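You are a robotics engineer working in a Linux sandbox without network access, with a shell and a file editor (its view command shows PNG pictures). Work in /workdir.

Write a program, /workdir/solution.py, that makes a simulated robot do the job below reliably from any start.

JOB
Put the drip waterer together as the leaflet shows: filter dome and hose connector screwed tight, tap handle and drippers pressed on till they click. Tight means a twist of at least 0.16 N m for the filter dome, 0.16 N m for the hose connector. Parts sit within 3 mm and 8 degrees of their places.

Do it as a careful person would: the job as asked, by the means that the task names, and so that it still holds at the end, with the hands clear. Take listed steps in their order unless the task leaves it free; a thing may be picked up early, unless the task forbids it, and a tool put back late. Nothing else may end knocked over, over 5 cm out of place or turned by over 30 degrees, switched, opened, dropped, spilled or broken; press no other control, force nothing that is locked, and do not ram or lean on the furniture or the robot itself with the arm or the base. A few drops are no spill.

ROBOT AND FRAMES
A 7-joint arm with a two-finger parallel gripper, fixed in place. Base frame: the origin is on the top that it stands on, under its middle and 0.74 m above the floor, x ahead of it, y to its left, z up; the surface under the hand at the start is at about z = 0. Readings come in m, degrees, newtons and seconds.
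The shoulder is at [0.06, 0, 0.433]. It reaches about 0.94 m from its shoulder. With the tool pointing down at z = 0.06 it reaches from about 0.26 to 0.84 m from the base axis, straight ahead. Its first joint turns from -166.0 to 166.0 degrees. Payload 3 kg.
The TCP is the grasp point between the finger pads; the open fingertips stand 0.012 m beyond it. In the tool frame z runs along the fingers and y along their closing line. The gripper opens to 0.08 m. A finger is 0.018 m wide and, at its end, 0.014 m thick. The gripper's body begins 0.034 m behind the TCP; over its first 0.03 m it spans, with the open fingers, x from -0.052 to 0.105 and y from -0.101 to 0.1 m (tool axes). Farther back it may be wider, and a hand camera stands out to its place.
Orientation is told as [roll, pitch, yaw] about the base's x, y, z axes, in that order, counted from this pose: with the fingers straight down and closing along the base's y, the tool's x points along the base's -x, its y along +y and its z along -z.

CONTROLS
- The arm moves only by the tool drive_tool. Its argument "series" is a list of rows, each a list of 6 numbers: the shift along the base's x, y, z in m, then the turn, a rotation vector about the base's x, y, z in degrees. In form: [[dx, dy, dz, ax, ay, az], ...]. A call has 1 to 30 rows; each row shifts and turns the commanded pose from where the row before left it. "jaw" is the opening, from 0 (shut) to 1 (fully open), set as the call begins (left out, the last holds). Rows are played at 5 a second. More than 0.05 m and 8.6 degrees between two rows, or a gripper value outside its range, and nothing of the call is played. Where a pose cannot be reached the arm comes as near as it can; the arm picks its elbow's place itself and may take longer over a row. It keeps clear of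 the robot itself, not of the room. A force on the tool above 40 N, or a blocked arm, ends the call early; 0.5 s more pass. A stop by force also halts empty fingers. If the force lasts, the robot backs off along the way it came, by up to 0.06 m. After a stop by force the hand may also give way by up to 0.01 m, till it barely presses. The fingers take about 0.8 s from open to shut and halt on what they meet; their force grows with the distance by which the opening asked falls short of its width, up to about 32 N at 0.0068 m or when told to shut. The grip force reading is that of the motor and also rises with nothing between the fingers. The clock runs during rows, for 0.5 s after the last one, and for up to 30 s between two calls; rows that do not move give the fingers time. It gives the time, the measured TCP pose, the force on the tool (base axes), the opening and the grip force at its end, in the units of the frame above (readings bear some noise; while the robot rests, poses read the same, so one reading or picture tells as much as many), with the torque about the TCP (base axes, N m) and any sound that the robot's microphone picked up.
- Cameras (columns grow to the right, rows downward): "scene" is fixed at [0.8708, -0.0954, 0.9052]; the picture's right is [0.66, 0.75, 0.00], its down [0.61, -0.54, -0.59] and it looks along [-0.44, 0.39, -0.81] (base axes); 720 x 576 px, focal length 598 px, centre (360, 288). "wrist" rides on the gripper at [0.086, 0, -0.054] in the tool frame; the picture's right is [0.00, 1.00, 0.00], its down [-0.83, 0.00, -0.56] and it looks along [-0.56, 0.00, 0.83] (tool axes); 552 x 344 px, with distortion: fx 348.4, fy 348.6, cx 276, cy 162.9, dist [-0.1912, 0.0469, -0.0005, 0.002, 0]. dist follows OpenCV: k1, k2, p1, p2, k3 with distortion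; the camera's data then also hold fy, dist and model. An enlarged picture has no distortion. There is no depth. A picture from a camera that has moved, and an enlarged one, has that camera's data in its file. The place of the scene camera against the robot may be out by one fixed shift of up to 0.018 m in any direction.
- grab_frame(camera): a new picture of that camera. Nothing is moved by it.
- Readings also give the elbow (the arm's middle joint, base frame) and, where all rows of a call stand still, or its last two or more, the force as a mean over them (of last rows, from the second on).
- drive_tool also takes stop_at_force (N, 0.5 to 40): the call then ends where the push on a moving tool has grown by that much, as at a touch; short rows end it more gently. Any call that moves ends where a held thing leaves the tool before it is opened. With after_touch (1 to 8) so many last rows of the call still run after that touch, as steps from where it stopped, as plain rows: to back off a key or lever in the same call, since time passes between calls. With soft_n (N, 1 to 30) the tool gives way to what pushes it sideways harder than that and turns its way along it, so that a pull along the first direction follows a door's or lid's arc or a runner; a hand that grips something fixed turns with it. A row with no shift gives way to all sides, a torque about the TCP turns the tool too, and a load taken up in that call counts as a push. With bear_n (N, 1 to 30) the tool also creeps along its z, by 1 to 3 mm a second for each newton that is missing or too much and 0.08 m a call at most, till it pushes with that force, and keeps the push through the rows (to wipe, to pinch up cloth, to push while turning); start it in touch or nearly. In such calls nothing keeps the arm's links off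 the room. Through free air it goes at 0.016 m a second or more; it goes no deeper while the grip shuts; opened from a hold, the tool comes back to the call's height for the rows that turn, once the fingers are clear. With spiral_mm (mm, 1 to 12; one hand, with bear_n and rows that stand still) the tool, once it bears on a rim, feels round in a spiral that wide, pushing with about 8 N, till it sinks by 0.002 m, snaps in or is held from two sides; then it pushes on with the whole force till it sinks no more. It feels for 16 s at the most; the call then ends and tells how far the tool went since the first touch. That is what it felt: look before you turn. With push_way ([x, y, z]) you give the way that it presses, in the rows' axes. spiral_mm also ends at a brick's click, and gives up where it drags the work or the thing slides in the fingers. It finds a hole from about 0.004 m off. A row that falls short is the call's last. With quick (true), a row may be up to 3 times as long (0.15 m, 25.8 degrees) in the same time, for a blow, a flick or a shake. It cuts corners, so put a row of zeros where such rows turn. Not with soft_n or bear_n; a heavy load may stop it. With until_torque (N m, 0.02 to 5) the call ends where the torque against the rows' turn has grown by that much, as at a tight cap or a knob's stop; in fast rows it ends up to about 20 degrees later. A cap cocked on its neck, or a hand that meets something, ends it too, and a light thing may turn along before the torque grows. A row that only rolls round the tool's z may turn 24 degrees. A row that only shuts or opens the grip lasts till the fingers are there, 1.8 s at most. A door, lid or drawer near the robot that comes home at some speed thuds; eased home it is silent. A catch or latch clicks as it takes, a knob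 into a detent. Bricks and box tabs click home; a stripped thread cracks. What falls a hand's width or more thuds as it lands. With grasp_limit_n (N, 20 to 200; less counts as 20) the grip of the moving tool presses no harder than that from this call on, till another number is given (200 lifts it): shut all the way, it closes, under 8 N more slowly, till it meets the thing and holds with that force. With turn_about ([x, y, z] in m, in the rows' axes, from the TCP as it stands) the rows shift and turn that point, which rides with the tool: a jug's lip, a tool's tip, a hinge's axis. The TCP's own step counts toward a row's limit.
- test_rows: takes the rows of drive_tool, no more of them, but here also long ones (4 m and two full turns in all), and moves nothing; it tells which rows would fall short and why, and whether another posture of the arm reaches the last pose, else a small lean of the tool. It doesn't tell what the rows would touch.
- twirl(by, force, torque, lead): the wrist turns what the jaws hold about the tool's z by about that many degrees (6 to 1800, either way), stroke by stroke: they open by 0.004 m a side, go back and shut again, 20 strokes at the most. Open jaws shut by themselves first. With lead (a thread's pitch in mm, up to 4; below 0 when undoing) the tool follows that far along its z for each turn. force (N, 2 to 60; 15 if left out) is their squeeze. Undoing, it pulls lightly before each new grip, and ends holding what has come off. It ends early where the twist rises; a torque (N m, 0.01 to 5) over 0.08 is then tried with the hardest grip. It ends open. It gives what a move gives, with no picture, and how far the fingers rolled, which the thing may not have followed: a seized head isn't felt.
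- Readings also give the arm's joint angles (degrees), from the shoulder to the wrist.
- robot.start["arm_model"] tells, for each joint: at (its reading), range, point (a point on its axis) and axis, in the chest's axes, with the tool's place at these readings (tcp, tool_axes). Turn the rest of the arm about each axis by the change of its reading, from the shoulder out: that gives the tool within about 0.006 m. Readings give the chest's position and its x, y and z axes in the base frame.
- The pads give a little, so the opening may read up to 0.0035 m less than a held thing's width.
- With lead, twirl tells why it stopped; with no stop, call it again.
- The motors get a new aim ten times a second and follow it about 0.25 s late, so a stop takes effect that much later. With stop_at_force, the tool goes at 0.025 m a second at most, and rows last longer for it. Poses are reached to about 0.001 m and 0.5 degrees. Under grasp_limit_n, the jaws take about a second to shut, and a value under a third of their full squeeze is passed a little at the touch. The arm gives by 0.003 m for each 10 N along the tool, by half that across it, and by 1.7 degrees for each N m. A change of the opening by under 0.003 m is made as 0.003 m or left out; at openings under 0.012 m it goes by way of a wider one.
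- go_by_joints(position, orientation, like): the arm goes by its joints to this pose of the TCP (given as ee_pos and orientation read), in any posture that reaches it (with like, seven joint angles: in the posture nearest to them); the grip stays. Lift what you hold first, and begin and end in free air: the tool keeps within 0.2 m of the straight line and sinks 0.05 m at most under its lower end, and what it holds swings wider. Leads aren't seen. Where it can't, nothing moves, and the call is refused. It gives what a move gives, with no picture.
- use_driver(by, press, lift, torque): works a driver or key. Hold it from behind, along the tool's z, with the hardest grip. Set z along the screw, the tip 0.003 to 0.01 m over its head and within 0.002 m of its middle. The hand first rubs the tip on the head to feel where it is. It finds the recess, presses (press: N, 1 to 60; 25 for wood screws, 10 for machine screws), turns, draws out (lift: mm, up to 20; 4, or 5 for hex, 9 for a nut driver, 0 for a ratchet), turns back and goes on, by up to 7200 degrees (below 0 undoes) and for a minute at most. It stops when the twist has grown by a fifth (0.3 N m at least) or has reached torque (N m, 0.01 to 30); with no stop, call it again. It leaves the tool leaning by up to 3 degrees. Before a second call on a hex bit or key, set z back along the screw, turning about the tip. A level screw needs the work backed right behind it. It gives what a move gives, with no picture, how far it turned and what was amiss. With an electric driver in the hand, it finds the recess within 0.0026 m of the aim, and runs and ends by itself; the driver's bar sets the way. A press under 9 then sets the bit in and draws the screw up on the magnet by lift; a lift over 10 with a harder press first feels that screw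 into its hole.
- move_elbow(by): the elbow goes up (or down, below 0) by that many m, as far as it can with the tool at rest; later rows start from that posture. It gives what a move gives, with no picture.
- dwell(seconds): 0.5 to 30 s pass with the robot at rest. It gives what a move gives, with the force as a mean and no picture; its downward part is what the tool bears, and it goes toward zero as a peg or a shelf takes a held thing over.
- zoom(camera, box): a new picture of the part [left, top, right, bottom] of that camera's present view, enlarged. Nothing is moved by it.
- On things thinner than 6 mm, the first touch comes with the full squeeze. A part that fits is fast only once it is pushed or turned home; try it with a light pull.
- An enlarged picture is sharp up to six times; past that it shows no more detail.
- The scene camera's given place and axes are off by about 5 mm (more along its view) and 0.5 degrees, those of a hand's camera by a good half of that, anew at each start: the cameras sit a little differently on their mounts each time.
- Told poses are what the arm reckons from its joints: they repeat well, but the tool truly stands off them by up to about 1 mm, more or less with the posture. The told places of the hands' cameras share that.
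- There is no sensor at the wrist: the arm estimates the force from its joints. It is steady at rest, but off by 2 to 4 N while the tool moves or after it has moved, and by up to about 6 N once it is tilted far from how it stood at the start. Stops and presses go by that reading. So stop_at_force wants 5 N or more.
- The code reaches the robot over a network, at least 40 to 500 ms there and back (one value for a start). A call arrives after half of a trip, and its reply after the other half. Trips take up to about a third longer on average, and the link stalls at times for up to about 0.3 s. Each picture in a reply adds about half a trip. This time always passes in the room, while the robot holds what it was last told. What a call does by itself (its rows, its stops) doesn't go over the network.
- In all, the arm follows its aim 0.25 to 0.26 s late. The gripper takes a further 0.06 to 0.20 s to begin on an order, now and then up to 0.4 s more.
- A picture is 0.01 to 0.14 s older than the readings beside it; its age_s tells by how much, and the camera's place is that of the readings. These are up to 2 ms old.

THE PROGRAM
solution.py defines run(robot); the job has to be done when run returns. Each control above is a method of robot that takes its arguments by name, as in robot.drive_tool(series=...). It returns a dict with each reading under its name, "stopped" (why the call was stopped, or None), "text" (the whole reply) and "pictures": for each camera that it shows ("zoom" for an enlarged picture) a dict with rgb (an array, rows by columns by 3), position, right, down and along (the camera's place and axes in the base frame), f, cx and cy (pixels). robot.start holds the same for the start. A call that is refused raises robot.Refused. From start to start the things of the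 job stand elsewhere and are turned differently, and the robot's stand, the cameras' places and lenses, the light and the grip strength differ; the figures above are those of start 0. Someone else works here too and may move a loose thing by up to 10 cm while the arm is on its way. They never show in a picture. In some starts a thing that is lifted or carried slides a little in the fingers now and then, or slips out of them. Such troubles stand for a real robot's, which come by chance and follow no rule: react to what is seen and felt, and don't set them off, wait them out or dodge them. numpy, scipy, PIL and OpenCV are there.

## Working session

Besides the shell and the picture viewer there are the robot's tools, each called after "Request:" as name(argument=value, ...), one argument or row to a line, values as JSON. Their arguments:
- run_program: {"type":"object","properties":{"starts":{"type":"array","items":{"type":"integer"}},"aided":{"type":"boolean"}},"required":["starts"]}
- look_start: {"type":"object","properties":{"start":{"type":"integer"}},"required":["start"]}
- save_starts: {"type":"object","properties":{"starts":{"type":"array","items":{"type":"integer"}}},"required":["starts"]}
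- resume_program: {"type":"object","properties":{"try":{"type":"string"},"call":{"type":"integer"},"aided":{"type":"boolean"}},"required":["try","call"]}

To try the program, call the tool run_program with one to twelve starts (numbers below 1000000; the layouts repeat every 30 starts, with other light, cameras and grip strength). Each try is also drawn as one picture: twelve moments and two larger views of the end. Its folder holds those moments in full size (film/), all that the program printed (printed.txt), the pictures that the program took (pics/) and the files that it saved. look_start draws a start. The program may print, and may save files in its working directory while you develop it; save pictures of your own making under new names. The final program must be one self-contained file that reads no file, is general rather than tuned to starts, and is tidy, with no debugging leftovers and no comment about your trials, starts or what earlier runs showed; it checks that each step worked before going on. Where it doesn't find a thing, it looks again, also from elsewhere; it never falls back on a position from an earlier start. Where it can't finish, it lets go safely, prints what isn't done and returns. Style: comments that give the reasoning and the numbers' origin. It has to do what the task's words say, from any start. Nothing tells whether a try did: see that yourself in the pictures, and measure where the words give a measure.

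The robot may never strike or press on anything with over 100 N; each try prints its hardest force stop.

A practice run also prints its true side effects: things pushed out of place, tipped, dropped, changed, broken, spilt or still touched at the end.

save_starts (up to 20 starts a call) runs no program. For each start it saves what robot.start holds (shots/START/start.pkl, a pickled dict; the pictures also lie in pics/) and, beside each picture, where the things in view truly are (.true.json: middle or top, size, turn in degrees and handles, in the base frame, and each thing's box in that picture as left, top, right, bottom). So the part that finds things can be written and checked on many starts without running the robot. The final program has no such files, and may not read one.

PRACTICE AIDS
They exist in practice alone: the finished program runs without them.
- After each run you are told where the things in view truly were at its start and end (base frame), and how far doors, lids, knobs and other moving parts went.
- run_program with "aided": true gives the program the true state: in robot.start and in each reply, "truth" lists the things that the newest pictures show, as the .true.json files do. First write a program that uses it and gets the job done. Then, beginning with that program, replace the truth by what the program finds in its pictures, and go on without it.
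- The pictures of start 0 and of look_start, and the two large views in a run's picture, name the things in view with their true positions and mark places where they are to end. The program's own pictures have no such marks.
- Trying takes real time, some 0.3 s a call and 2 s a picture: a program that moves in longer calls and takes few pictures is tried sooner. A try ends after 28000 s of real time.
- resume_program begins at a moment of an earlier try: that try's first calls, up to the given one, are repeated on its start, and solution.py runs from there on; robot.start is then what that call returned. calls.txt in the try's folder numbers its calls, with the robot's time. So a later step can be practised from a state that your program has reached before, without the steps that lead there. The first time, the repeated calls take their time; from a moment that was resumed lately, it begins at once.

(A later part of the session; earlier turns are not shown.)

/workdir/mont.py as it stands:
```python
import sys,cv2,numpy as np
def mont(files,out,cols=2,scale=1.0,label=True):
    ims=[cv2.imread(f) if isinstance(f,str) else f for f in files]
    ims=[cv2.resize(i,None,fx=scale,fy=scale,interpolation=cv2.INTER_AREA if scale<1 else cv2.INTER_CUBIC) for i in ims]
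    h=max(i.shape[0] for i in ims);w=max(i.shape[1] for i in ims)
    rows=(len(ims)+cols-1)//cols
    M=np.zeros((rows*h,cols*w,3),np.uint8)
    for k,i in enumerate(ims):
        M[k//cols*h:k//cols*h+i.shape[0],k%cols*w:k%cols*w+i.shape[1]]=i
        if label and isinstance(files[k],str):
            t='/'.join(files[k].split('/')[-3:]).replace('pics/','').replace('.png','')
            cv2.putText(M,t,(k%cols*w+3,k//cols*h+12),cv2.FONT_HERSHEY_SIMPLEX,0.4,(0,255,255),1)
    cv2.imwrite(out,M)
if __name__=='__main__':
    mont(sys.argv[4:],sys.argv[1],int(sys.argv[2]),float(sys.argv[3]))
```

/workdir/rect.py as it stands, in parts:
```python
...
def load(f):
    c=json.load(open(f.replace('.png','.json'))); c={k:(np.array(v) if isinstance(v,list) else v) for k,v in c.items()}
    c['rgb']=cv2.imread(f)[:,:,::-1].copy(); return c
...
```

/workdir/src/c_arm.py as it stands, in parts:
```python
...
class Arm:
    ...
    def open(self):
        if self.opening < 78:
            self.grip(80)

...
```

```bash
cd /workdir && cat src/e_see.py src/g_bench.py
```

```text
# ---------------------------------------------------------------------------
# Pictures, colours, and fitting a known shape to its outline.
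# ---------------------------------------------------------------------------

def ramp(value, none, full):
    return np.clip((value - none) / (full - none), 0, 1)


# How well a pixel suits a colour, from 0 to 1. The picture is balanced so that the mat is a
# neutral grey of brightness v = 1; a = log(red / green) and b = log(blue / green). The limits lie
# midway between the things' measured colours: wood (0.25, -0.35), brass (0.3, -1.2), the handle
# (0.7, -0.7), red (1.0, -0.05), green (-0.7, -0.6), the dome (-0.2, 0.25), the base plate (-0.2, -0.1),
# white (0.04, 0.02) and black (0.04, 0.07).
COLOURS = {
    "red": lambda a, b, v: np.minimum(ramp(a, 0.35, 0.7), ramp(b + 0.42 * a, -0.06, 0.06)),
    "orange": lambda a, b, v: np.minimum(ramp(a + 0.22 * b, 0.2, 0.4), ramp(b + 0.42 * a, 0.06, -0.06)),
    "yellow": lambda a, b, v: np.minimum(ramp(-b - a, 0.15, 0.5), ramp(a, -0.25, -0.05)),
    "green": lambda a, b, v: np.minimum(ramp(-a, 0.25, 0.55), ramp(-b, 0.2, 0.45)),
    "blue": lambda a, b, v: ramp(b - 0.6 * a, 0.06, 0.2),
    "black": lambda a, b, v: ramp(v, 1.0, 0.65) * ramp(b + a / 2, 0.01, 0.06) * ramp(np.hypot(a - 0.04, b - 0.07), 0.16, 0.1),
    "white": lambda a, b, v: ramp(v + 6 * np.minimum(a, 0.05), 1.15, 1.55) * ramp(np.hypot(a - 0.04, b - 0.02), 0.14, 0.08),
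    "plate": lambda a, b, v: np.minimum(ramp(-a, 0.05, 0.15), ramp(v, 0.95, 0.8)) * (b < 0.03) * (a > -0.45),
    "dark": lambda a, b, v: ramp(v, 1.4, 0.7),
}


class Picture:
    """An undistorted picture. `told` is its camera's pose as told, `pose` as we believe it."""

    def __init__(self, raw, correction=np.eye(4), mat=None, opening=None, tool=None):
        self.told = frame(np.c_[raw["right"], raw["down"], raw["along"]], 1000 * np.array(raw["position"]))
        self.pose = self.told @ correction
        self.f, self.centre = raw["f"], np.array([raw["cx"], raw["cy"]]) - 0.5
        self.raw = cv2.GaussianBlur(np.asarray(raw["rgb"], np.float32), (0, 0), 0.9)
        self.size = self.raw.shape[:2]
        self.opening, self.tool = opening, tool
        self.balance(np.median(self.raw, (0, 1)).mean() * np.ones(3) if mat is None else mat)

    def balance(self, mat):
        self.rgb = self.raw / np.float32(mat)
        logs = np.log(self.rgb + 0.065)       # the offset calms the grain in dark pixels
        self.tones = logs[..., 0] - logs[..., 1], logs[..., 2] - logs[..., 1], self.rgb.mean(-1)
        self.maps = {}

    def colour(self, name):
        if name not in self.maps:
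            self.maps[name] = COLOURS[name](*self.tones).astype(np.float32)
        return self.maps[name]

    def lens(self, points):
        """Pixels of points that are told in the camera's axes."""
        return self.f * points[..., :2] / np.maximum(points[..., 2:], 1.0) + self.centre

    def pixels(self, points):
        return self.lens(place(inv(self.pose), points))

    def scale(self, point):
        """Pixels for each millimetre at the point."""
        return self.f / max(1.0, at(inv(self.pose), *point)[2])

    def on_level(self, pixels, z):
        rays = (pixels - self.centre) / self.f @ self.pose[:3, :2].T + self.pose[:3, 2]
        return self.pose[:3, 3] + rays * (z - self.pose[2, 3]) / np.minimum(rays[..., 2:], -1e-3)

    def inside(self, pixels, border=0):
        return ((pixels >= border) & (pixels <= np.array(self.size[::-1]) - 1 - border)).all(-1)

    def sample(self, image, pixels):
        return map_coordinates(image, [pixels[..., 1], pixels[..., 0]], order=1, mode="nearest")

    def paint(self, pieces, view):
        """The mask of convex pieces whose frame stands at `view` in the camera's axes."""
        mask = np.zeros(self.size, np.uint8)
        for piece in pieces:
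            points = place(view, piece)
            if (points[:, 2] > 5).sum() >= 3:
                corners = np.clip(self.lens(points[points[:, 2] > 5]), -8000, 8000)
                cv2.fillConvexPoly(mask, cv2.convexHull(np.rint(16 * corners).astype(np.int32)), 1, shift=4)
        return mask


def lathe(*profile, sides=32):
    """The convex solid that the (radius, height) pairs sweep round z."""
    a = np.arange(sides) * 2 * np.pi / sides
    return np.vstack([np.c_[r * np.cos(a), r * np.sin(a), np.full(sides, float(z))] for r, z in profile])


def brick(half_x, half_y, z0, z1, edge=0.0):
    """A box round z whose edges are rounded with the radius `edge`."""
    signs = np.stack(grid([-1, 1], [-1, 1], [-1, 1]), -1)
    ways = unit(np.stack(grid([0, 1], [0, 1], [0, 1]), -1)[1:].astype(float))
    corner = np.array([half_x, half_y, (z1 - z0) / 2]) - edge + edge * ways
    return np.unique((signs[:, None] * corner).reshape(-1, 3), axis=0) + [0, 0, (z0 + z1) / 2]


def grown(mask, pixels):
    return cv2.dilate(mask, np.ones((2 * int(pixels) + 1,) * 2, np.uint8))


@dataclass
class Sight:
    """A shape in a picture. view(x) is its pose in the camera's axes, given the unknowns x."""
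    picture: Picture
    pieces: list
    colour: str
    view: object
    hidden: np.ndarray = None
    support: float = 0.0        # the share of the outline that lay on an edge in the last fit
    count: int = 0

    def outline(self, x):
        """Points of the shape on its visible outline, and the outward normals in the picture."""
        picture, view = self.picture, self.view(x)
        points, normals = [], []
        for piece in self.pieces:
            pixels = picture.lens(place(view, piece))
            hull = cv2.convexHull(pixels.astype(np.float32), returnPoints=False)[:, 0]
            sides = pixels[np.roll(hull, -1)] - pixels[hull]
            ends = np.cumsum(length(sides))
            marks = np.linspace(0, ends[-1], int(np.clip(ends[-1] / 4, 8, 200)), endpoint=False)
            i = np.searchsorted(ends, marks, side="right")
            share = 1 - (ends[i] - marks) / length(sides)[i]
            points.append(piece[hull[i]] + share[:, None] * (piece[np.roll(hull, -1)[i]] - piece[hull[i]]))
            normals.append(unit(sides[i, ::-1] * [1, -1]))
        points, normals = np.vstack(points), np.vstack(normals)
        pixels = picture.lens(place(view, points))
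        keep = picture.inside(pixels, 4) & (picture.sample(picture.paint(self.pieces, view), pixels + 2 * normals) == 0)
        if self.hidden is not None:
            keep &= picture.sample(self.hidden, pixels) == 0
        return points[keep], normals[keep]

    def edges(self, x, reach):
        """For points on the outline, where the edge of the colour lies within `reach` mm of each."""
        picture, view = self.picture, self.view(x)
        points, normals = self.outline(x)
        seen = place(view, points)
        mm = np.median(seen[:, 2]) / picture.f if len(points) else 1.0
        n = int(np.clip(reach / mm, 2, 60))
        offsets = np.arange(-n - 4, n + 5)
        lines = picture.lens(seen)[:, None] + offsets[:, None] * normals[:, None]
        colour = picture.sample(picture.colour(self.colour), lines)
        rgb = np.stack([picture.sample(picture.rgb[..., k], lines) for k in range(3)], -1)
        # The colour tells which edge it is; the steepest change of the picture tells just where.
        fall = (colour[:, :-8] + colour[:, 2:-6] - colour[:, 6:-2] - colour[:, 8:]) / 2
        slope = length(rgb[:, 2:] - rgb[:, :-2])
        merit = (np.maximum(fall, 0) + 0.04 * colour[:, 1:-7]) * np.sqrt(slope[:, 3:-3])
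        merit *= np.exp(-0.5 * (offsets[4:-4] / (n + 1)) ** 2)
        peak = (slope[:, 3:-3] >= slope[:, 2:-4]) & (slope[:, 3:-3] >= slope[:, 4:-2])
        row, k = np.arange(len(points)), np.argmax(merit * peak, 1)
        before, top, after = (slope[row, k + j] for j in (2, 3, 4))
        found = k - n + 0.5 * (after - before) / np.maximum(2 * top - before - after, 1e-6)
        weight = ramp((merit * peak)[row, k], 0.005, 0.1) * ramp(top, 0.02, 0.06)
        return points, normals, picture.lens(seen) + np.clip(found, -n - 1, n + 1)[:, None] * normals, weight, mm


def fit(sights, spread, reach, x=None):
    """The unknowns that lay the shapes' outlines on the pictures' edges.

    `spread` is how far from zero each unknown is expected to be, and `reach` how far off
    (in mm) the outlines may be at first. Returns the unknowns and their remaining spread.
    """
    spread = np.asarray(spread, float)
    x = np.zeros(len(spread)) if x is None else x.copy()
    for far in np.r_[np.geomspace(reach, 0.7, 5), 0.7]:
        found = [sight.edges(x, far) for sight in sights]

        def misses(x):
            return [np.sum((s.picture.lens(place(s.view(x), points)) - edge) * normals, -1) * mm
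                    for s, (points, normals, edge, _, mm) in zip(sights, found)]

        # Neighbouring points share their errors, so an outline counts as 40 points of 0.15 mm at most.
        trust = np.concatenate([w * min(1.0, 40 / max(len(w), 1)) / max(0.15, 0.5 * mm) ** 2 for *_, w, mm in found])
        soft = np.concatenate([np.full(len(w), max(far / 3, 0.8 * mm)) for *_, w, mm in found])
        r = np.concatenate(misses(x))
        J = np.stack([(np.concatenate(misses(x + 0.01 * e)) - r) / 0.01 for e in np.eye(len(x))], -1)
        dx = np.zeros(len(x))
        for _ in range(4):
            w = trust / (1 + ((r + J @ dx) / soft) ** 2) ** 2
            H = J.T @ (w[:, None] * J) + np.diag(spread ** -2)
            dx = -np.linalg.solve(H, J.T @ (w * r) + x / spread ** 2)
        x = x + dx
    for sight, miss, (*_, w, mm) in zip(sights, misses(x), found):
        sight.count = len(w)
        sight.support = float(np.mean((np.abs(miss) < max(0.45, mm)) * np.minimum(1, 3 * w))) if len(w) else 0.0
    return x, np.sqrt(np.diag(np.linalg.inv(H)))


# ---------------------------------------------------------------------------
# What is known of the bench, and finding the parts in a picture of it.
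# ---------------------------------------------------------------------------

class Bench:
    def __init__(self, manifold):
        self.manifold = manifold
        self.parts = make_parts()
        self.held = None

    def ground(self, point):
        """The height of what lies under the point: the rails, the manifold's plate, the mat or the table."""
        local = np.r_[at(inv(self.manifold), *point)[:2], 4.0]
        for block in (RING_REST, BASE_PLATE, MAT):
            if block.distance(local) < 0:
                return block.pose[2, 3] + block.half[2]
        return 0.0

    def obstacles(self, but=None, margin=0.0):
        """Everything but the part `but` and what the hand holds; loose parts count as `margin` bigger."""
        fixed = [TABLE, MAT, BASE_PLATE] + CORNER_STOPS + BODY + FITTINGS + RING_RAILS + LEAFLET + WALL
        blocks = [block.moved(self.manifold) for block in fixed]
        for part in self.parts:
            if part not in (but, self.held) and part.pose is not None:
                blocks += [block.moved(part.pose, 0.0 if part.mounted else margin) for block in part.blocks]
        return blocks

    def seat(self, part):
        return self.manifold @ shift(part.seat[0], 0, part.seat[1])

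    def fingers(self, picture):
        """Where the fingers cover the picture."""
        pieces = [(piece + [0, picture.opening / 2, 0]) * [1, side, 1] for piece in corners(FINGER) for side in (1, -1)]
        return grown(picture.paint(pieces, inv(picture.pose) @ picture.tool), picture.f / 90)

    def clutter(self, picture, part=None):
        """Where the picture shows things that must not be taken for the part."""
        view = inv(picture.pose)
        mask = picture.paint(corners(BODY + FITTINGS + LEAFLET), view @ self.manifold)
        mask |= picture.paint(corners(STAND + TRUNK), view)
        for other in self.parts:
            if other is not part and (other.mounted or other is self.held):
                mask |= picture.paint([other.points], view @ other.pose)
        return grown(mask, picture.f / 120) | self.fingers(picture)

    def mat_colour(self, picture):
        """The mat's colour in the picture, or None where little of it shows."""
        u, v = grid(np.arange(4, picture.size[1], 8), np.arange(4, picture.size[0], 8))
        x, y = place(inv(self.manifold), picture.on_level(np.c_[u, v], MAT_TOP)).T[:2]
        bare = (np.abs(x) < 390) & (np.abs(y - 5) < 155) & ((np.abs(x) > 195) | (np.abs(y) > 60))
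        bare &= self.clutter(picture)[v, u] == 0
        return np.median(picture.raw[v[bare], u[bare]], 0) if bare.mean() > 0.15 else None

    def spot(self, picture, part):
        """Poses that the part may have in the picture, as (overlap, pose), the best first."""
        found, hidden = [], self.clutter(picture, part)
        fringe = grown(np.pad(hidden[1:-1, 1:-1], 1, constant_values=1), 2)
        for blob in blobs(picture, part, hidden):
            x, y, _ = at(inv(self.manifold), *picture.on_level(centroid(blob)[0], MAT_TOP + 12))
            if abs(x) < 600 and -450 < y < 380:
                cut = 0.15 * (blob & fringe).any()        # it may be the tip of something bigger
                found += [(overlap - cut, T) for overlap, T in guesses(picture, part, blob, self.ground)]
        for rival in self.parts:        # two parts of one colour can't both be the same patch
            if rival.colour == part.colour and rival not in (part, self.held) and rival.sure:
                found = [(overlap, T) for overlap, T in found
                         if overlap > rival.sure or length(part.middle(T) - rival.middle()) > 22]
        return sorted(found, key=lambda guess: -guess[0])

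    def shows(self, picture, part, T):
        """The share of the part's image at pose T that has its colour; None if that place is out of sight."""
        mask = picture.paint(part.pieces, inv(picture.pose) @ T) > 0
        open_view = mask & (self.clutter(picture, part) == 0)
        if not picture.inside(picture.pixels(place(T, part.skin))).all() or open_view.sum() <= 0.7 * mask.sum():
            return None
        return float(np.mean(picture.colour(part.colour)[open_view] > 0.5))

    def notice(self, picture):
        """Brings the loose parts' places up to date from a wide picture, as someone may have moved them."""
        for part in self.parts:
            if part.mounted or part is self.held:
                continue
            share = self.shows(picture, part, part.pose) if part.sure else None
            if share is not None and share < 0.1:
                log("   gone:", part.name)  # DEV
                part.sure = 0.0
            for overlap, T in self.spot(picture, part)[:1]:
                # A second patch of the colour has to look very right to count against a known place.
                elsewhere = part.sure and share is None and length(part.middle(T) - part.middle()) > 25
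                if overlap > max(0.45, min(part.sure, 0.78) if elsewhere else part.sure):
                    if part.pose is not None and length(part.middle(T) - part.middle()) > 25: log("   moved:", part.name, part.middle(), part.middle(T), overlap)  # DEV
                    part.pose, part.sure = T, overlap

    def refine(self, pictures, part, T, reach=3.0):
        """The pose near T that suits the part's outline in the pictures, and its support in each."""
        # Near the mat's edge a part may lie half on the table, 8 mm lower, and so at any slope.
        ways = 1.2 * max(part.radius, part.height / 2) * np.vstack([np.eye(3)[:2], -np.eye(3)[:2]])
        spread = [3, 3, 0.7, 2, 2, 10]
        if len({self.ground(part.middle(T) + way) for way in ways}) > 1:
            spread, reach = [4, 4, 4, 7, 7, 10], 1.7 * reach
        # The tool stands off its told pose a little differently at each picture.
        sights = [Sight(picture, part.outline, part.colour,
                        lambda x, k=k, back=inv(picture.pose): back @ shift(*np.r_[x[6:], 0, 0, 0][3 * k:3 * k + 3]) @ part.nudged(T, x),
                        self.clutter(picture, part)) for k, picture in enumerate(pictures)]
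        x, _ = fit(sights, spread + [0.5] * (3 * len(pictures) - 3), reach)
        show(f"refine {part.name}", sights, x)  # DEV
        return part.nudged(T, x), [sight.support * min(1.0, sight.count / 25) for sight in sights]

    def measure(self, pictures, part):
        """The part's pose from close pictures, or None. Rival guesses are told apart by their edges."""
        tried, best = [], (0.0, None)
        for overlap, T in sorted(sum((self.spot(picture, part) for picture in pictures), []), key=lambda guess: -guess[0]):
            if overlap < 0.4 or len(tried) == 5:
                break
            if all(length(d[:3]) > 6 or length(d[3:]) > 40 for d in (difference(T, other) for other in tried)):
                tried.append(T)
                T, supports = self.refine(pictures, part, T)
                log("   guess", part.name, overlap, np.array(supports), part.middle(T), part.tilt(T))  # DEV
                if min(supports) > 0.5 and overlap / 2 + np.mean(supports) > best[0]:
                    best = (overlap / 2 + np.mean(supports), T)
        return best[1]
```

```bash
cd /workdir && cat src/h_eyes.py src/i_plan.py src/j_job.py; cat m1.py
```

```text
# ---------------------------------------------------------------------------
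# Looking with the hand's camera.
# ---------------------------------------------------------------------------

# Spots on the manifold's frame to look at from high up: first the mat, then what lies round it.
SURVEY = [(0, -60), (-270, -60), (270, -60), (-270, 70), (270, 70), (0, 70)]
OUTSKIRTS = [(0, -260), (-280, -260), (280, -260), (-480, 0), (480, 0), (-380, 230), (380, 230)]


class Eyes:
    def __init__(self, arm):
        self.arm = arm
        self.lens = Picture(arm.robot.start["pictures"]["wrist"])
        self.mount = inv(arm.pose) @ self.lens.told
        self.correction = np.eye(4)
        self.mat = None
        self.bench = None

    def snap(self, point=None, field=None):
        """A picture: the whole view, or the part of it that is `field` mm wide at the point."""
        size = np.array(self.lens.size[::-1])
        middle, half = size / 2, size / 2
        if point is not None:
            seen = at(inv(self.arm.pose @ self.mount), *point)
            half = half * np.clip(self.lens.f * field / max(seen[2], 1) / size[0], 1 / 6, 1)
            middle = np.clip(self.lens.lens(seen), half, size - half)
        raw = self.arm.robot.zoom(camera="wrist", box=[int(v) for v in np.r_[middle - half, middle + half]])
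        picture = Picture(raw["pictures"]["zoom"], self.correction, self.mat, self.arm.opening, self.arm.pose)
        mat = self.bench.mat_colour(picture) if self.bench else None
        if mat is not None:
            self.mat = mat
            picture.balance(mat)
        return picture

    def glance(self):
        picture = self.snap()
        self.bench.notice(picture)
        return picture

    def face(self, point, distance, azimuths, elevations, rolls=(0,), unlike=None, margin=20.0):
        """Brings the camera to look at the point, from the handiest of these directions. False if none will do."""
        arm, blocks = self.arm, self.bench.obstacles()
        azimuth, elevation, roll = grid(azimuths, elevations, rolls)
        camera = shift(*point) @ turn("z", azimuth) @ turn("y", -90 - elevation) @ turn("z", roll - 90) @ shift(z=-distance)
        T = camera @ inv(self.mount)
        tilt = angle(T[:, :3, 2], -UP)
        ok = tilt < 62
        if unlike is not None:
            ok &= angle(camera[:, :3, 2], unlike) > 28
        tall = [block for block in blocks + STAND + TRUNK if block.distance(point) > 22]
        ok &= clearance(np.linspace(at(camera), point, 24).swapaxes(0, 1), tall) > 10
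        ok[ok] = hand_clearance(T[ok], arm.opening, blocks + STAND + TRUNK) > margin
        options = []
        for k in np.flatnonzero(ok):
            q, cost = arm.best_posture(T[k], blocks, margin)
            if q is not None:
                options.append((cost + tilt[k] / 40, k, q))
        for _, _, q in sorted(options)[:3]:
            try:
                arm.travel(q, blocks, margin)
            except NoWay:
                continue
            arm.wait()
            return True
        return False

    def overlook(self, x, y, margin=20.0):
        """A wide view down on that spot of the manifold's frame. False if the camera can't get there."""
        point, yaw = at(self.bench.manifold, x, y, MAT_TOP), heading(self.bench.manifold[:2, 0])
        return (self.face(point, 380, yaw + np.array([-120, -90, -60]), [90, 78, 66], [0, 180, 20, -20], margin=margin)
                or self.face(point, 380, np.arange(0, 360, 30), [75, 60, 45], [0, 180], margin=margin))

    def sweep(self):
        """Pictures in which the manifold may show: the first ones, then from a ring high round the shoulder."""
        arm = self.arm
        yield Picture(arm.robot.start["pictures"]["scene"])
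        yield self.snap()
        bearing = heading(arm.pose[:2, 3])
        for swing in (0, -45, -90, 45, 90):
            T = turn("z", bearing + swing) @ shift(380, 0, 430) @ turn("y", -35) @ FINGERS_DOWN
            q, _ = arm.best_posture(T, [TABLE])
            if q is not None and abs(wrap(bearing + swing)) < 110:
                arm.travel(q, [TABLE.moved(shift(z=min(280, arm.pose[2, 3] - 40)))])
                arm.wait()
                yield self.snap()
                yield Picture(arm.robot.grab_frame(camera="scene")["pictures"]["scene"])

    def survey(self):
        """Finds the manifold and the parts, and learns how the camera really sits on the hand."""
        for picture in self.sweep():
            rough = find_manifold(picture)
            if rough is not None:
                self.bench = Bench(rough)
                # The scene camera may misplace things by 35 mm, so the first way keeps that much farther off.
                better = find_manifold(self.snap()) if self.overlook(*SURVEY[0], margin=50.0) else None
                if better is not None:
                    self.bench.manifold = better
                    break
        else:
            raise Trouble("the manifold was not found")
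        self.glance()
        for spot in SURVEY[1:] + OUTSKIRTS:
            if (spot in SURVEY or not all(part.sure for part in self.bench.parts)) and self.overlook(*spot):
                self.glance()
        for _ in range(3):
            if self.calibrate():
                return
        raise Trouble("the manifold could not be measured")

    def fittings(self, picture, view):
        """Sights of the manifold's bare brass fittings and of the filter's bore."""
        hidden = self.bench.fingers(picture)
        for part in self.bench.parts:
            if part.pose is not None:
                hidden |= grown(picture.paint([part.points], inv(picture.pose) @ part.pose), picture.f / 100)
        return [Sight(picture, BRASS, "yellow", view, hidden), Sight(picture, BORE, "dark", view, hidden)]

    def calibrate(self):
        """Fits the camera's seat on the hand and the manifold's pose together, to views from all round."""
        manifold, pictures = self.bench.manifold, []
        for x, azimuth in ((-105, -90), (-105, -160), (-10, -120), (-10, -20), (95, -30), (95, -150)):
            point, azimuth = at(manifold, x, 0, 55), heading(manifold[:2, 0]) + azimuth
            if any(self.face(point, 170, azimuth + np.array([-wide, 0, wide]), [56, 70]) for wide in (20, 45)):
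                self.glance()
                pictures.append(self.snap(point, 170))
        sights = []
        for k, picture in enumerate(pictures):
            sights += self.fittings(picture, lambda x, k=k, told=picture.told: inv(told @ step(x[:6]))
                                    @ shift(*x[10 + 3 * k:13 + 3 * k]) @ manifold @ shift(*x[6:9]) @ turn("z", x[9]))
        if len(pictures) < 4:
            return False
        # Spreads: the camera's seat as the robot's description tells, the manifold as found, the arm's 1 mm.
        spread = [3, 3, 3, 0.35, 0.35, 0.35, 6, 6, 0.4, 2] + [0.4] * (3 * len(pictures))
        x, _ = fit(sights, spread, 12)
        x, _ = fit(sights, spread, 4, x)
        log("calibration", x[:6], x[6:10], np.abs(x[10:]).max(), np.array([s.support for s in sights]))  # DEV
        self.correction = step(x[:6])
        self.bench.manifold = manifold @ shift(*x[6:9]) @ turn("z", x[9])
        return np.median([sight.support for sight in sights[::2]]) > 0.55

    def search(self, part):
        """Wide views, nearest to where the part was last seen first, until it shows."""
        last = np.zeros(3) if part.pose is None else at(inv(self.bench.manifold), *part.middle())
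        spots = sorted(SURVEY + OUTSKIRTS, key=lambda spot: length(spot - last[:2]))
        for spot in [last[:2]] + spots:
            if self.overlook(*spot):
                self.glance()
                if part.sure:
                    return
        raise Trouble(f"the {part.name} is nowhere to be seen")

    def locate(self, part):
        """Measures the loose part's pose from two sides, and returns the pictures."""
        self.arm.open()
        for _ in range(4):
            if not part.sure:
                self.search(part)
            pictures = []
            while part.sure and len(pictures) < 2:
                point, unlike = part.middle(), pictures[0].pose[:3, 2] if pictures else None
                if not any(self.face(point, distance, np.arange(0, 360, 30), elevations, rolls, unlike) for distance, elevations, rolls
                           in ((190, [56, 70], [0]), (220, [35, 45, 60, 80], [0, 45, -45]), (300, [30, 45, 60, 80], [0, 90, -90, 180]))):
                    break
                self.glance()
                if length(part.middle() - point) > 25:
                    pictures = []
                else:
                    pictures.append(self.snap(part.middle(), 150))
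            T = self.bench.measure(pictures, part) if pictures and part.sure else None
            if T is not None:
                part.pose, part.sure = T, 1.0
                log("located", part.name, part.middle(), "tilt", part.tilt(), "heading", heading(T[:3, 2]))  # DEV
                return pictures
            part.sure = 0.0
        raise Trouble(f"the {part.name} could not be measured")


# ---------------------------------------------------------------------------
# Choosing how to take a part, where to set it down, and how to bring it to its seat.
# ---------------------------------------------------------------------------

STANDOFF = 40.0     # from where the hand goes straight in
STROKE = 90.0       # how far the hand turns a screwed part between two grips
HOVER = 16.0        # between a part's foot and what it is to go on


@dataclass
class Move:
    """A pose of the tool, the posture from which it is reached in a straight line, and their cost."""
    tool: np.ndarray
    start: np.ndarray
    cost: float
    hold: Hold = None
    rest: tuple = None


def tight(room, enough):
    """A cost that grows as the room shrinks below `enough`."""
    return 2 * np.maximum(0, 1 - room / enough) ** 2


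def cheapest(costs, work_out, most=60):
    """The best of the moves that work_out(k) gives, trying the k of least cost first."""
    best = None
    for tried, k in enumerate(np.argsort(costs)):
        if not np.isfinite(costs[k]) or (best is not None and (costs[k] + 0.4 > best.cost or tried > most)):
            break
        move = work_out(k)
        if move is not None:
            move.cost += costs[k]
            best = move if best is None or move.cost < best.cost else best
    return best


class Planner:
    def __init__(self, arm, bench):
        self.arm, self.bench = arm, bench

    def reach(self, T, start, blocks, *then):
        """The move from the pose `start` straight to T, if the arm can make it and go on to the poses `then`."""
        q, cost = self.arm.best_posture(T, blocks)
        if q is None:
            return None
        ends = [follow(q, end) for end in (start,) + then]
        if any(end is None or np.abs(end - q)[:6].max() > 50 for end in ends) or arm_clearance(np.array(ends), blocks + STAND).min() < 6:
            return None
        return Move(T, ends[0], cost)

    def grips(self, part, T, hold, pitches, sides):
        """Poses of the tool in the part's frame for that hold, and their costs."""
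        standing = abs(T[2, 2]) > 0.9
        spins = [0] if not part.round else np.arange(0, 360 if hold.out else 180, 15) if standing else [0, -12, 12, -24, 24]
        spin, pitch, flip, back, side = grid(spins if hold.axis != "z" else [0], pitches, [0, 180], hold.backs, sides)
        level = heading(np.cross(T[2, :3], UP)) if part.round and not standing else 0.0
        along = {"x": turn("z", 90), "y": np.eye(4), "z": turn("x", 90)}[hold.axis]
        G = (turn("z", level + spin) @ shift(hold.out, 0, hold.height) @ along @ turn("y", pitch) @ FINGERS_DOWN
             @ turn("z", flip) @ shift(side, 0, -back))
        tool = T @ G
        tilt, slope = angle(tool[:, :3, 2], -UP), np.degrees(np.arcsin(np.abs(tool[:, 2, 1]).clip(0, 1)))
        keep = (tilt < 66) & (slope < 30)
        off_middle = (back - hold.backs[0]) / 12 + np.abs(side) / 12
        return G[keep], ((tilt / 60) ** 2 + slope / 15 + off_middle + (hold.axis == "z"))[keep]

    def settings(self, part, G, opening, rest):
        """For grips G, tool poses that set the part down on z = 0 in that rest; and costs, inf where none does."""
        up = part.resting(rest, 0, 0, 0, 0)[2, :3] @ G[:, :3, :3]         # in the tool's axes
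        if part.round and rest[0] % 180:                                  # it may lie on any side
            axis = G[:, 2, :3]
            side = unit(np.cross(axis, [0, 1, 0]))
            side = np.where(np.abs(axis[:, 1:2]) > 0.7, [0, 0, -1], side * -np.sign(side[:, 2:] + 1e-9))
            up = axis * np.cos(np.radians(rest[0])) + side * np.sin(np.radians(rest[0]))
        exact = np.degrees(np.arctan2(up[:, 0], -up[:, 2]))
        poses, costs = np.tile(np.eye(4), (len(G), 1, 1)), np.full(len(G), np.inf)
        for lean in np.linspace(0, part.lean, 4):
            tilt = exact - np.clip(exact, -lean, lean)
            todo = np.isinf(costs) & (np.abs(tilt) < 62) & (np.abs(up[:, 1]) < 0.45)
            if todo.any():
                T = (turn("y", tilt) @ FINGERS_DOWN @ turn("x", -np.degrees(np.arcsin(up[:, 1].clip(-1, 1)))))[todo]
                T = shift(z=-place(T @ inv(G[todo]), part.points)[..., 2].min(-1)) @ T
                room = hand_clearance(T, opening, [TABLE])
                poses[todo] = T
                costs[todo] = np.where(room > 1, (tilt[todo] / 60) ** 2 + lean / part.lean + tight(room, 4), np.inf)
        return poses, costs

    def pick(self, part, T, rest=None):
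        """The best way to take the part at pose T: for setting it down in `rest`, or else for mounting it."""
        blocks = self.bench.obstacles(but=part, margin=2)
        own = [block.moved(T) for block in part.blocks]
        options = []
        for hold in part.holds:
            opening = hold.opening
            if rest is None and not hold.final:
                continue
            if rest is None:
                G, costs = self.grips(part, T, hold, [0, -10, 10, -20, 20] if part.joint == "pressed" else [0], [0])
            else:
                G, costs = self.grips(part, T, hold, np.arange(-180, 180, 4), [-5, 0, 5])
                above = place(T @ G, finger_points(opening))[..., 2].min(-1) > self.bench.ground(part.middle(T)) - 8
                G, costs = G[above], costs[above] + self.settings(part, G[above], opening, rest)[1]
            G, costs = G[costs < np.inf], costs[costs < np.inf]
            rooms = np.min([hand_clearance(T @ G @ shift(z=-back), opening, blocks + STAND + TRUNK) for back in (0, STANDOFF)], 0)
            rooms = np.minimum(rooms, clearance(place(T @ G, PALM_POINTS), own))
            options += [(cost + tight(room, 5), grip, hold) for cost, room, grip in zip(costs, rooms, G) if room > 0.4]

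        seatings = {}

        def work_out(k):
            _, grip, hold = options[k]
            move = self.reach(T @ grip, T @ grip @ shift(z=-STANDOFF), blocks, shift(z=15) @ T @ grip)
            if move is not None and rest is None:
                key = np.round(inv(grip)[:3, 2:], 2).tobytes()         # grips that differ only by a spin mount alike
                if key not in seatings:
                    seatings[key] = self.mount(part, grip, hold)
                if seatings[key] is None:
                    return None
                move.cost += seatings[key].cost
            if move is not None:
                move.hold, move.rest = hold, rest
            return move

        return cheapest([option[0] for option in options], work_out)

    def mount(self, part, grip, hold):
        """The best way to bring the part, held in that grip, down on its seat."""
        blocks = self.bench.obstacles(but=part, margin=2)
        seat = self.bench.seat(part)
        T = seat @ shift(z=part.drop) @ turn("z", np.arange(0, 360, 15 if part.round else 180)) @ grip
        swings = (0, -STROKE / 2, -STROKE) if part.joint == "screwed" else (0,)
        rooms = np.min([hand_clearance(seat @ turn("z", swing) @ inv(seat) @ T, hold.width + 7, blocks + STAND + TRUNK) for swing in swings], 0)
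        rise = part.rise - part.drop + HOVER
        # The camera has to see the part's foot and the seat from where the hand hovers.
        eye = at(shift(z=rise) @ T, 86, 0, -54)
        mounted = [block.moved(other.pose) for other in self.bench.parts if other.mounted and other.seat[0] != part.seat[0] for block in other.blocks]
        blind = clearance(np.linspace(eye, at(seat, z=part.rise), 16).swapaxes(0, 1), mounted) < 3
        costs = np.where(rooms > 0.4, tight(rooms, 7) + 3 * blind, np.inf)
        return cheapest(costs, lambda k: self.reach(
            T[k], shift(z=rise) @ T[k], blocks, *[seat @ turn("z", swing) @ inv(seat) @ T[k] for swing in swings[1:]]))

    def spots(self, part):
        """Free spots on the mat, and their costs: least near the part, where the arm works at ease."""
        points = place(self.bench.manifold, np.c_[(*grid(np.arange(-360, 361, 30), np.arange(-125, 141, 22)), np.full(325, MAT_TOP + 16))])
        blocks = [block for block in self.bench.obstacles(but=part) if at(block.pose, z=block.half[2])[2] > MAT_TOP + 1]
        room = clearance(points[:, None], blocks + STAND, far=100) - part.radius
        ease = length(points[:, :2] - SHOULDER[:2])
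        costs = ((ease - 450) / 170) ** 2 + 2 * tight(room, 60) + length(points - part.middle()) / 300
        costs[room < 22] = np.inf
        chosen = []
        for k in np.argsort(costs):
            if np.isfinite(costs[k]) and len(chosen) < 10 and all(length(points[k] - points[j]) > 45 for j in chosen):
                chosen.append(k)
        return points[chosen] * [1, 1, 0] + [0, 0, MAT_TOP], costs[chosen]

    def put(self, part, grip, hold, rest):
        """The best way to set the held part down in that rest, where its next step can be taken."""
        opening = hold.opening
        (pose,), (cost,) = self.settings(part, grip[None], opening, rest)
        if np.isinf(cost):
            return None
        blocks = self.bench.obstacles(but=part, margin=4)
        points, costs = self.spots(part)
        k, yaw = grid(np.arange(len(points)), np.arange(0, 360, 20))
        T = shift(*points[k].T) @ turn("z", yaw) @ shift(*-part.middle(pose @ inv(grip))[:2]) @ pose
        others = [block for block in blocks if at(block.pose, z=block.half[2])[2] > MAT_TOP + 1] + STAND + TRUNK
        rooms = np.min([hand_clearance(T @ shift(z=-back), opening, others) for back in (0, STANDOFF)], 0)
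        costs = np.where(rooms > 5, costs[k] + tight(rooms, 20), np.inf)

        def work_out(k):
            move = self.reach(T[k], shift(z=25) @ T[k], blocks, T[k] @ shift(z=-STANDOFF))
            if move is not None and (rest != UPRIGHT or not part.round):
                then = self.take(part, self.settled(part, T[k] @ inv(grip), rest), last_resort=False)
                if then is None:
                    return None
                move.cost += then.cost
            return move

        return cheapest(costs, work_out, most=60 if rest == UPRIGHT and part.round else 6)

    def settled(self, part, T, rest):
        """The pose that the part settles in when it is let go at T on the mat."""
        middle = part.middle(T)
        still = part.resting(rest, 0, 0, 0, 0)
        axis = 2 if rest[0] % 180 else 0
        return part.resting(rest, heading(T[:3, axis]) - heading(still[:3, axis]), middle[0], middle[1], MAT_TOP)

    def take(self, part, T, last_resort=True):
        """The pick that brings the part at pose T nearest to its seat."""
        aims = [None] * int(part.tilt(T) < 15) + [UPRIGHT] * int(last_resort or part.tilt(T) >= 15)
        if last_resort:
            aims += part.rests[1:2]       # else it is first laid down where, and as, it is easier to take
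        return next(filter(None, (self.pick(part, T, rest) for rest in aims)), None)


# ---------------------------------------------------------------------------
# The job.
# ---------------------------------------------------------------------------

class Job:
    def __init__(self, robot):
        self.arm = Arm(robot)
        self.eyes = Eyes(self.arm)
        self.bench = self.planner = self.grip = self.hold = None

    def prepare(self):
        self.eyes.survey()
        self.bench = self.eyes.bench
        self.planner = Planner(self.arm, self.bench)

    def carry(self, grip):
        """Notes how the held part sits in the hand: `grip` is the tool's pose in the part's frame."""
        self.grip = grip
        self.arm.load = place(inv(grip), self.bench.held.skin)
        self.bench.held.pose = self.arm.pose @ inv(grip)

    def pick(self, part, move, pictures):
        arm, bench = self.arm, self.bench
        grip, opening = inv(part.pose) @ move.tool, move.hold.opening
        arm.grip(opening)
        arm.travel(move.start, bench.obstacles())
        arm.wait()
        self.eyes.glance()
        picture = self.eyes.snap(part.middle(), 70 + part.radius)
        T, supports = bench.refine(pictures + [picture], part, part.pose)
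        log("recheck", np.array(supports), difference(part.pose, T))  # DEV
        if supports[-1] < 0.4:
            raise Trouble(f"the {part.name} is no longer where it was")
        part.pose = T
        tool = T @ grip
        arm.slide(tool @ shift(z=-12))
        arm.slide(tool, stop_at_force=8)
        log("pick error", difference(arm.pose, tool))  # DEV
        self.squeeze(part, move.hold)
        bench.held, self.hold = part, move.hold
        self.carry(inv(T) @ arm.pose)
        arm.slide(shift(z=20) @ arm.pose)

    def squeeze(self, part, hold):
        self.arm.grip(0)

    def let_go(self, opening):
        part = self.bench.held
        part.pose = self.arm.pose @ inv(self.grip)
        self.arm.grip(opening)
        self.bench.held, self.arm.load = None, np.zeros((0, 3))


def run(robot):
    job=load_state(robot)
    arm,eyes,bench,planner=job.arm,job.eyes,job.bench,job.planner
    ring=bench.parts[0]
    job.squeeze=lambda part,hold: arm.grip(0,grasp_limit_n=20 if part is ring else 200)
    foot=lambda:log('foot',at(inv(bench.manifold)@arm.pose@inv(job.grip)))
    look=lambda tag,z=5:keep(tag,eyes.snap(at(arm.pose@inv(job.grip),z=z),120))
    for part in bench.parts[:3]:
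        pics=eyes.locate(part); m=planner.take(part,part.pose); job.pick(part,m,pics); arm.wait(); look('lifted')
        m=planner.mount(part,job.grip,job.hold); arm.travel(m.start,bench.obstacles()); arm.wait()
        look('hover'); save_state(job,'hover%d'%bench.parts.index(part))
        arm.slide(shift(z=part.rise-part.drop+5)@m.tool)
        arm.slide(shift(z=-2 if part is ring else -2)@m.tool,stride=3,stop_at_force=5)
        foot(); arm.wait(); look('down')
        if part is bench.parts[1]:
            for f in (6,9,12,15,18):
                arm.drive([np.zeros(6)]*10,bear_n=f); foot()
            look('pushed')
        if part.joint=='screwed':
            save_state(job,'touch'); T0=arm.pose
            for k in range(12):
                r=arm.drive([[0,0,0,0,0,-6]]*20,bear_n=5,until_torque=0.12); foot()
                if r['stopped']: break
                arm.grip(54); arm.drive([[0,0,0,0,0,20]]*6); arm.grip(0)
            look('stopped'); save_state(job,'stopped')
            for k in range(8):
                r=arm.drive([[0,0,0,0,0,-1.5]]*2+[np.zeros(6)]*2)
                if abs(r['wrist_torque'][2])>0.4: break
            break
        job.let_go(job.hold.width+10); part.mounted=True; arm.wait(); look('let go')
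        arm.slide(shift(z=30)@arm.pose); arm.wait(); keep('after',eyes.snap(at(bench.seat(part),z=10),120))
```

```bash
cd /workdir && cat runs/010_start0/calls.txt | tail -60; ls runs/010_start0; cat lg.py dm.py off.py t_plan.py
```

```text
105 117.2 s go_by_joints
106 118.4 s dwell
107 118.5 s zoom
108 119.6 s drive_tool
109 121.5 s drive_tool
110 122.6 s dwell
111 122.8 s zoom
112 125.5 s drive_tool
113 128.1 s drive_tool
114 130.7 s drive_tool
115 133.3 s drive_tool
116 135.9 s drive_tool
117 136.0 s zoom
118 137.6 s drive_tool
119 138.7 s dwell
120 138.8 s zoom
121 140.1 s drive_tool
122 141.2 s dwell
123 141.3 s zoom
124 142.8 s drive_tool
125 144.0 s go_by_joints
126 145.4 s go_by_joints
127 146.9 s go_by_joints
128 148.0 s dwell
129 148.1 s zoom
130 148.4 s zoom
131 150.8 s go_by_joints
132 152.0 s dwell
133 152.1 s zoom
134 152.3 s zoom
135 153.7 s drive_tool
136 154.9 s go_by_joints
137 156.0 s dwell
138 156.1 s zoom
139 156.4 s zoom
140 157.7 s drive_tool
141 159.0 s drive_tool
142 160.8 s drive_tool
143 162.0 s drive_tool
144 163.1 s dwell
145 163.2 s zoom
146 165.8 s go_by_joints
147 167.3 s go_by_joints
148 169.1 s go_by_joints
149 170.3 s dwell
150 170.4 s zoom
151 171.5 s drive_tool
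152 175.3 s drive_tool
153 176.4 s dwell
154 176.5 s zoom
155 181.7 s drive_tool
156 181.8 s zoom
157 183.3 s drive_tool
158 184.7 s drive_tool
159 186.1 s drive_tool
160 187.6 s drive_tool
161 189.0 s drive_tool
162 190.4 s drive_tool
163 191.8 s drive_tool
164 193.2 s drive_tool
calls.txt
dbg_001_refine_sealing_ring.jpg
dbg_002_refine_sealing_ring.jpg
dbg_003.pkl
dbg_003_lifted.jpg
dbg_004.pkl
dbg_004_hover.jpg
dbg_005.pkl
dbg_005_down.jpg
dbg_006.pkl
dbg_006_let_go.jpg
dbg_007.pkl
dbg_007_after.jpg
dbg_008_refine_filter_cartridge.jpg
dbg_009_refine_filter_cartridge.jpg
dbg_010_refine_filter_cartridge.jpg
dbg_011_refine_filter_cartridge.jpg
dbg_012_refine_filter_cartridge.jpg
dbg_013_refine_filter_cartridge.jpg
dbg_014.pkl
dbg_014_lifted.jpg
dbg_015.pkl
dbg_015_hover.jpg
dbg_016.pkl
dbg_016_down.jpg
dbg_017.pkl
dbg_017_pushed.jpg
dbg_018.pkl
dbg_018_let_go.jpg
dbg_019.pkl
dbg_019_after.jpg
dbg_020_refine_filter_dome.jpg
dbg_021_refine_filter_dome.jpg
dbg_022_refine_filter_dome.jpg
dbg_023_refine_filter_dome.jpg
dbg_024_refine_filter_dome.jpg
dbg_025_refine_filter_dome.jpg
dbg_026.pkl
dbg_026_lifted.jpg
dbg_027.pkl
dbg_027_hover.jpg
dbg_028.pkl
dbg_028_down.jpg
dbg_029.pkl
dbg_029_stopped.jpg
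film
film.png
pics
printed.txt
solution.py
state_hover0.pkl
state_hover1.pkl
state_hover2.pkl
state_stopped.pkl
state_touch.pkl
import sys,re
# compact view of printed.txt: python lg.py run [from_clock] [to_clock] ; skips go_by/dwell lines unless -a
a=[x for x in sys.argv[1:] if x[0]!='-']; t0=float(a[1]) if len(a)>1 else 0; t1=float(a[2]) if len(a)>2 else 1e9; t=0
for l in open(f'runs/{a[0]}/printed.txt'):
    l=l.rstrip()
    if l.startswith('   . '):
        t=float(l.split()[1])
        if '-q' in sys.argv or ('-a' not in sys.argv and l.split()[2] in('go_by','dwell') and 'stopped' not in l): continue
        l=re.sub(r'\[.stop(ped|s so).*','',l); l=re.sub(r'the force on the tool changed.*','F',l); l=l.replace('0.0, ','0,').replace(', ',',').replace('-0,','0,').replace("'",'')
    if t0<=t<=t1: print(l[:330])
import glob,sys
from mont import mont
# python dm.py run [pattern|!pattern] [from] [to] -> v/a.png
f=sorted(glob.glob(f'runs/{sys.argv[1]}/dbg*.jpg')); pat=sys.argv[2] if len(sys.argv)>2 else ''
n=lambda x:int(x.split('dbg_')[1][:3])
f=[x for x in f if ((pat[1:] not in x) if pat[:1]=='!' else any(p in x for p in pat.split('|')))]
if len(sys.argv)>3: f=[x for x in f if int(sys.argv[3])<=n(x)<=int(sys.argv[4])]
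print(len(f)); mont(f,'v/a.png',4 if len(f)>6 else 3 if len(f)>4 else 2,0.6 if len(f)>6 else 0.8,False)
# offline helpers: exec(open('off.py').read())
exec(open('cal_shape.py').read()+open('src/f_things.py').read()+open('src/g_bench.py').read())
import time
SHOW=None
CAMERA=frame(np.array([[0,1,0],[-.8278,0,-.5611],[-.5611,0,.8278]]).T,[86,0,-54])
X=pickle.load(open('cal.pkl','rb'))
MATS=[matcol(d) for d in D]
def pic(s,k):
    d=D[s]; p=Picture(d[k],step(X[s][:6]),MATS[s],80); p.tool=p.told@inv(CAMERA); m=bench(s).mat_colour(p)
    if m is not None: p.balance(m)
    p.m=m; return p
def bench(s): return Bench(D[s]['M']@shift(*X[s][6:9])@turn('z',X[s][9]))
def crop(S,x,part,T,size=260,text=''):
    p=S[0].picture; c=part.middle(T); u=p.pixels(c[None])[0]; h=int(1.25*max(part.radius,part.height/2+4)*p.scale(c))
    up=size/(2*h); im=cv2.getRectSubPix(draw(S,x,up),(size,size),tuple(map(float,u*up)))
    cv2.putText(im,text,(3,14),0,.45,(0,255,255),1); return im
def close(s,part,B,spread=[3,3,1.5,3,3,8]):
    if part.name not in D[s]: return None
    p=pic(s,part.name); c=1000*np.array(D[s]['truth'][part.name]['centre'])
    g=[g for g in B.spot(p,part) if length(part.middle(g[1])-c)<25]
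    if not g: return None
    T=g[0][1]
    S=[Sight(p,[part.points] if part.convex else part.pieces,part.colour,lambda x:inv(p.pose)@part.nudged(T,x),B.clutter(p,part))]
    x,sd=fit(S,spread,3)
    return S,x,part.nudged(T,x),g[0][0],c
def dbg(run,n):
    d=pickle.load(open(f'runs/{run}/dbg_{n:03d}.pkl','rb')); p=Picture.__new__(Picture)
    for k in ('told','pose','f','centre','opening','tool'): setattr(p,k,d[k])
    p.raw=np.float32(d['raw']);p.size=p.raw.shape[:2];p.balance(d['mat']);return p
def state(run,tag):
    st=pickle.load(open(f'runs/{run}/state_{tag}.pkl','rb'));b=Bench(st['M'])
    for p,v in zip(b.parts,st['parts']): p.pose,p.sure,p.mounted=v
    return st,b
def circles(p,T,cs,up=2):
    im=cv2.resize(np.clip(p.raw*1.3,0,255).astype(np.uint8)[:,:,::-1],None,fx=up,fy=up,interpolation=cv2.INTER_CUBIC)
    for r,z in cs:
        for u in p.pixels(place(T,lathe((r,z),sides=48))): cv2.circle(im,tuple(np.rint((u+.5)*up-.5).astype(int)),1,(255,0,255),-1)
    return im
exec(open('off.py').read()+open('src/c_arm.py').read()+open('src/i_plan.py').read())
class R:
    def __init__(s,st): s.start=st
def lying(s,part,B):
    T=B.measure([pic(s,part.name)],part); return T
def desc(m): return 'NONE' if m is None else f"c{m.cost:.1f} tilt{angle(m.tool[:3,2],-UP):.0f}"+(f" {m.hold.axis} {m.rest}" if m.hold else '')
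log=lambda *a:None
for s in map(int,sys.argv[1:]):
    B=bench(s);arm=Arm(R(pickle.load(open(f'shots/{s}/start.pkl','rb'))));P=Planner(arm,B)
    for part in B.parts: part.pose=lying(s,part,B)
    for part in B.parts:
        o=[];t=time.time()
        for it in range(4):
            m=P.take(part,part.pose);o.append('pick '+desc(m))
            if m is None or m.rest is None: break
            g=inv(part.pose)@m.tool; n=P.put(part,g,m.hold,m.rest);o.append('put '+desc(n))
            if n is None: break
            o[-1]+=f' res{abs(part.tilt(n.tool@inv(g))-m.rest[0]):.0f}'
            part.pose=P.settled(part,n.tool@inv(g),m.rest)
        print(s,part.name[:9],' > '.join(o),f'{time.time()-t:.1f}s')
        part.pose=B.seat(part);part.mounted=True
```

```bash
cd /workdir && python lg.py 010_start0 169 200; python - <<'E'
import json
d=json.load(open('shots/0/pics/000_scene.true.json'))
print(json.dumps(d)[:3500])
E
```

```text
STATE hover2 clock 170.3
   . 171.5 drive [0,-0.6,-10.9,0.1,0.3,-0.2]  [420.7,309.3,147.9] [0.3,0.1,74.8] F [-0.7,-0.4,-2.9] T [0.05,-0.07,-0.06] w 46.0 31.7  
   . 175.3 drive [-0.4,0.9,-50.5,-0.2,-0.2,0.3] {stop_at_force: 5} [420.8,310.5,104.9] [0.1,0,75.3] F [-0.4,0.1,-0.7] T [-0.01,-0.12,-0.06] w 46.0 31.7 stopped in row 16: F
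foot [-19.44, 0.41, 65.48]
STATE touch clock 176.4
   . 181.7 drive [0,0,0,0,0,-120.0] {bear_n: 5,until_torque: 0.12} [421.0,310.3,104.5] [0.2,0.1,-6.7] F [-0.7,0.9,0.6] T [-0.04,-0.05,0.0] w 46.0 31.7 stopped in row 15: the torque grew by the amount asked; the commanded pose is now the measured one 
foot [-19.1, -0.37, 65.08]
STATE stopped clock 181.7
   . 183.3 drive [0,0,0,0,0,-3.0]  [421.0,310.3,104.5] [0.2,0.2,-9.4] F [-0.6,0.7,-1.2] T [-0.11,-0.12,0.04] w 45.8 31.6  
   . 184.7 drive [0,0,0,0,0,-3.0]  [421.0,310.2,104.5] [0.2,0.2,-12.5] F [-0.4,-0.6,-1.2] T [0,-0.11,-0.04] w 45.8 32.2  
   . 186.1 drive [0,0,0,0,0,-3.0]  [420.9,310.2,104.5] [0.2,0.2,-15.6] F [-2.4,0.8,-0.6] T [-0.12,-0.34,-0.02] w 45.8 32.5  
   . 187.6 drive [0,0,0,0,0,-3.0]  [420.9,310.2,104.4] [0.2,0.2,-18.6] F [0,-0.7,0.6] T [-0.02,-0.09,-0.03] w 45.8 31.5  
   . 189.0 drive [0,0,0,0,0,-3.0]  [420.9,310.2,104.4] [0.2,0.2,-21.4] F [-1.3,0.1,-0.5] T [-0.05,-0.19,-0.05] w 45.8 31.9  
   . 190.4 drive [0,0,0,0,0,-3.0]  [420.9,310.2,104.4] [0.2,0.2,-24.4] F [-0.4,0.7,-1.9] T [-0.03,-0.06,-0.01] w 45.8 31.6  
   . 191.8 drive [0,0,0,0,0,-3.0]  [420.9,310.2,104.4] [0.2,0.2,-27.5] F [0.9,-0.5,-1.7] T [0.09,0.13,-0.03] w 45.8 32.0  
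   . 193.2 drive [0,0,0,0,0,-3.0]  [420.9,310.1,104.4] [0.2,0.2,-30.5] F [0.8,-0.9,-0.8] T [0.09,0.08,-0.08] w 45.8 31.7  
{"time_s": 0.0, "things": [{"name": "sealing ring", "centre": [0.19, 0.37, 0.021], "size": [0.054, 0.054, 0.005], "yaw": 0.0, "tilt": 0, "foot_top_z": [0.018, 0.023], "box": [290, 193, 317, 215]}, {"name": "filter cartridge", "centre": [0.138, 0.43, 0.032], "size": [0.024, 0.024, 0.048], "yaw": 65.0, "tilt": 0, "foot_top_z": [0.008, 0.056], "box": [303, 159, 316, 184]}, {"name": "filter dome", "centre": [0.079, 0.389, 0.038], "size": [0.051, 0.051, 0.059], "yaw": -7.0, "tilt": 0, "foot_top_z": [0.008, 0.067], "box": [264, 147, 290, 183]}, {"name": "hose connector", "centre": [0.255, 0.229, 0.021], "size": [0.032, 0.032, 0.043], "yaw": 42.0, "tilt": 109, "foot_top_z": [-0.001, 0.043], "box": [253, 248, 279, 267]}, {"name": "tap handle", "centre": [0.69, 0.203, 0.016], "size": [0.048, 0.016, 0.028], "yaw": 43.0, "tilt": 97, "foot_top_z": [0.006, 0.025], "box": [408, 425, 440, 446]}, {"name": "red dripper", "centre": [0.72, 0.319, 0.018], "size": [0.019, 0.019, 0.033], "yaw": 126.0, "tilt": 90, "foot_top_z": [0.008, 0.027], "box": [481, 392, 494, 414]}, {"name": "black dripper", "centre": [0.703, 0.414, 0.018], "size": [0.019, 0.019, 0.033], "yaw": 0.0, "tilt": 90, "foot_top_z": [0.008, 0.027], "box": [507, 349, 527, 367]}, {"name": "green dripper", "centre": [0.823, 0.364, 0.018], "size": [0.019, 0.019, 0.033], "yaw": -11.0, "tilt": 90, "foot_top_z": [0.008, 0.027], "box": [546, 417, 566, 439]}, {"name": "white dripper", "centre": [0.787, 0.412, 0.018], "size": [0.019, 0.019, 0.033], "yaw": -9.0, "tilt": 90, "foot_top_z": [0.008, 0.027], "box": [546, 383, 566, 404]}, {"name": "waterer leaflet", "centre": [0.44, 0.585, 0.134], "size": [0.42, 0.193, 0.265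], "yaw": 0.0, "tilt": 1, "foot_top_z": [0.0, 0.268], "box": [362, 49, 621, 318]}, {"name": "drip manifold", "centre": [0.44, 0.31, 0.039], "size": [0.36, 0.09, 0.061], "yaw": 0.0, "tilt": 0, "foot_top_z": [0.008, 0.069], "box": [285, 229, 456, 382]}, {"name": "watering board", "centre": [0.44, 0.315, 0.009], "size": [0.8, 0.33, 0.018], "yaw": 0.0, "tilt": 0, "foot_top_z": [0.0, 0.018], "box": [184, 147, 608, 538]}]}
```

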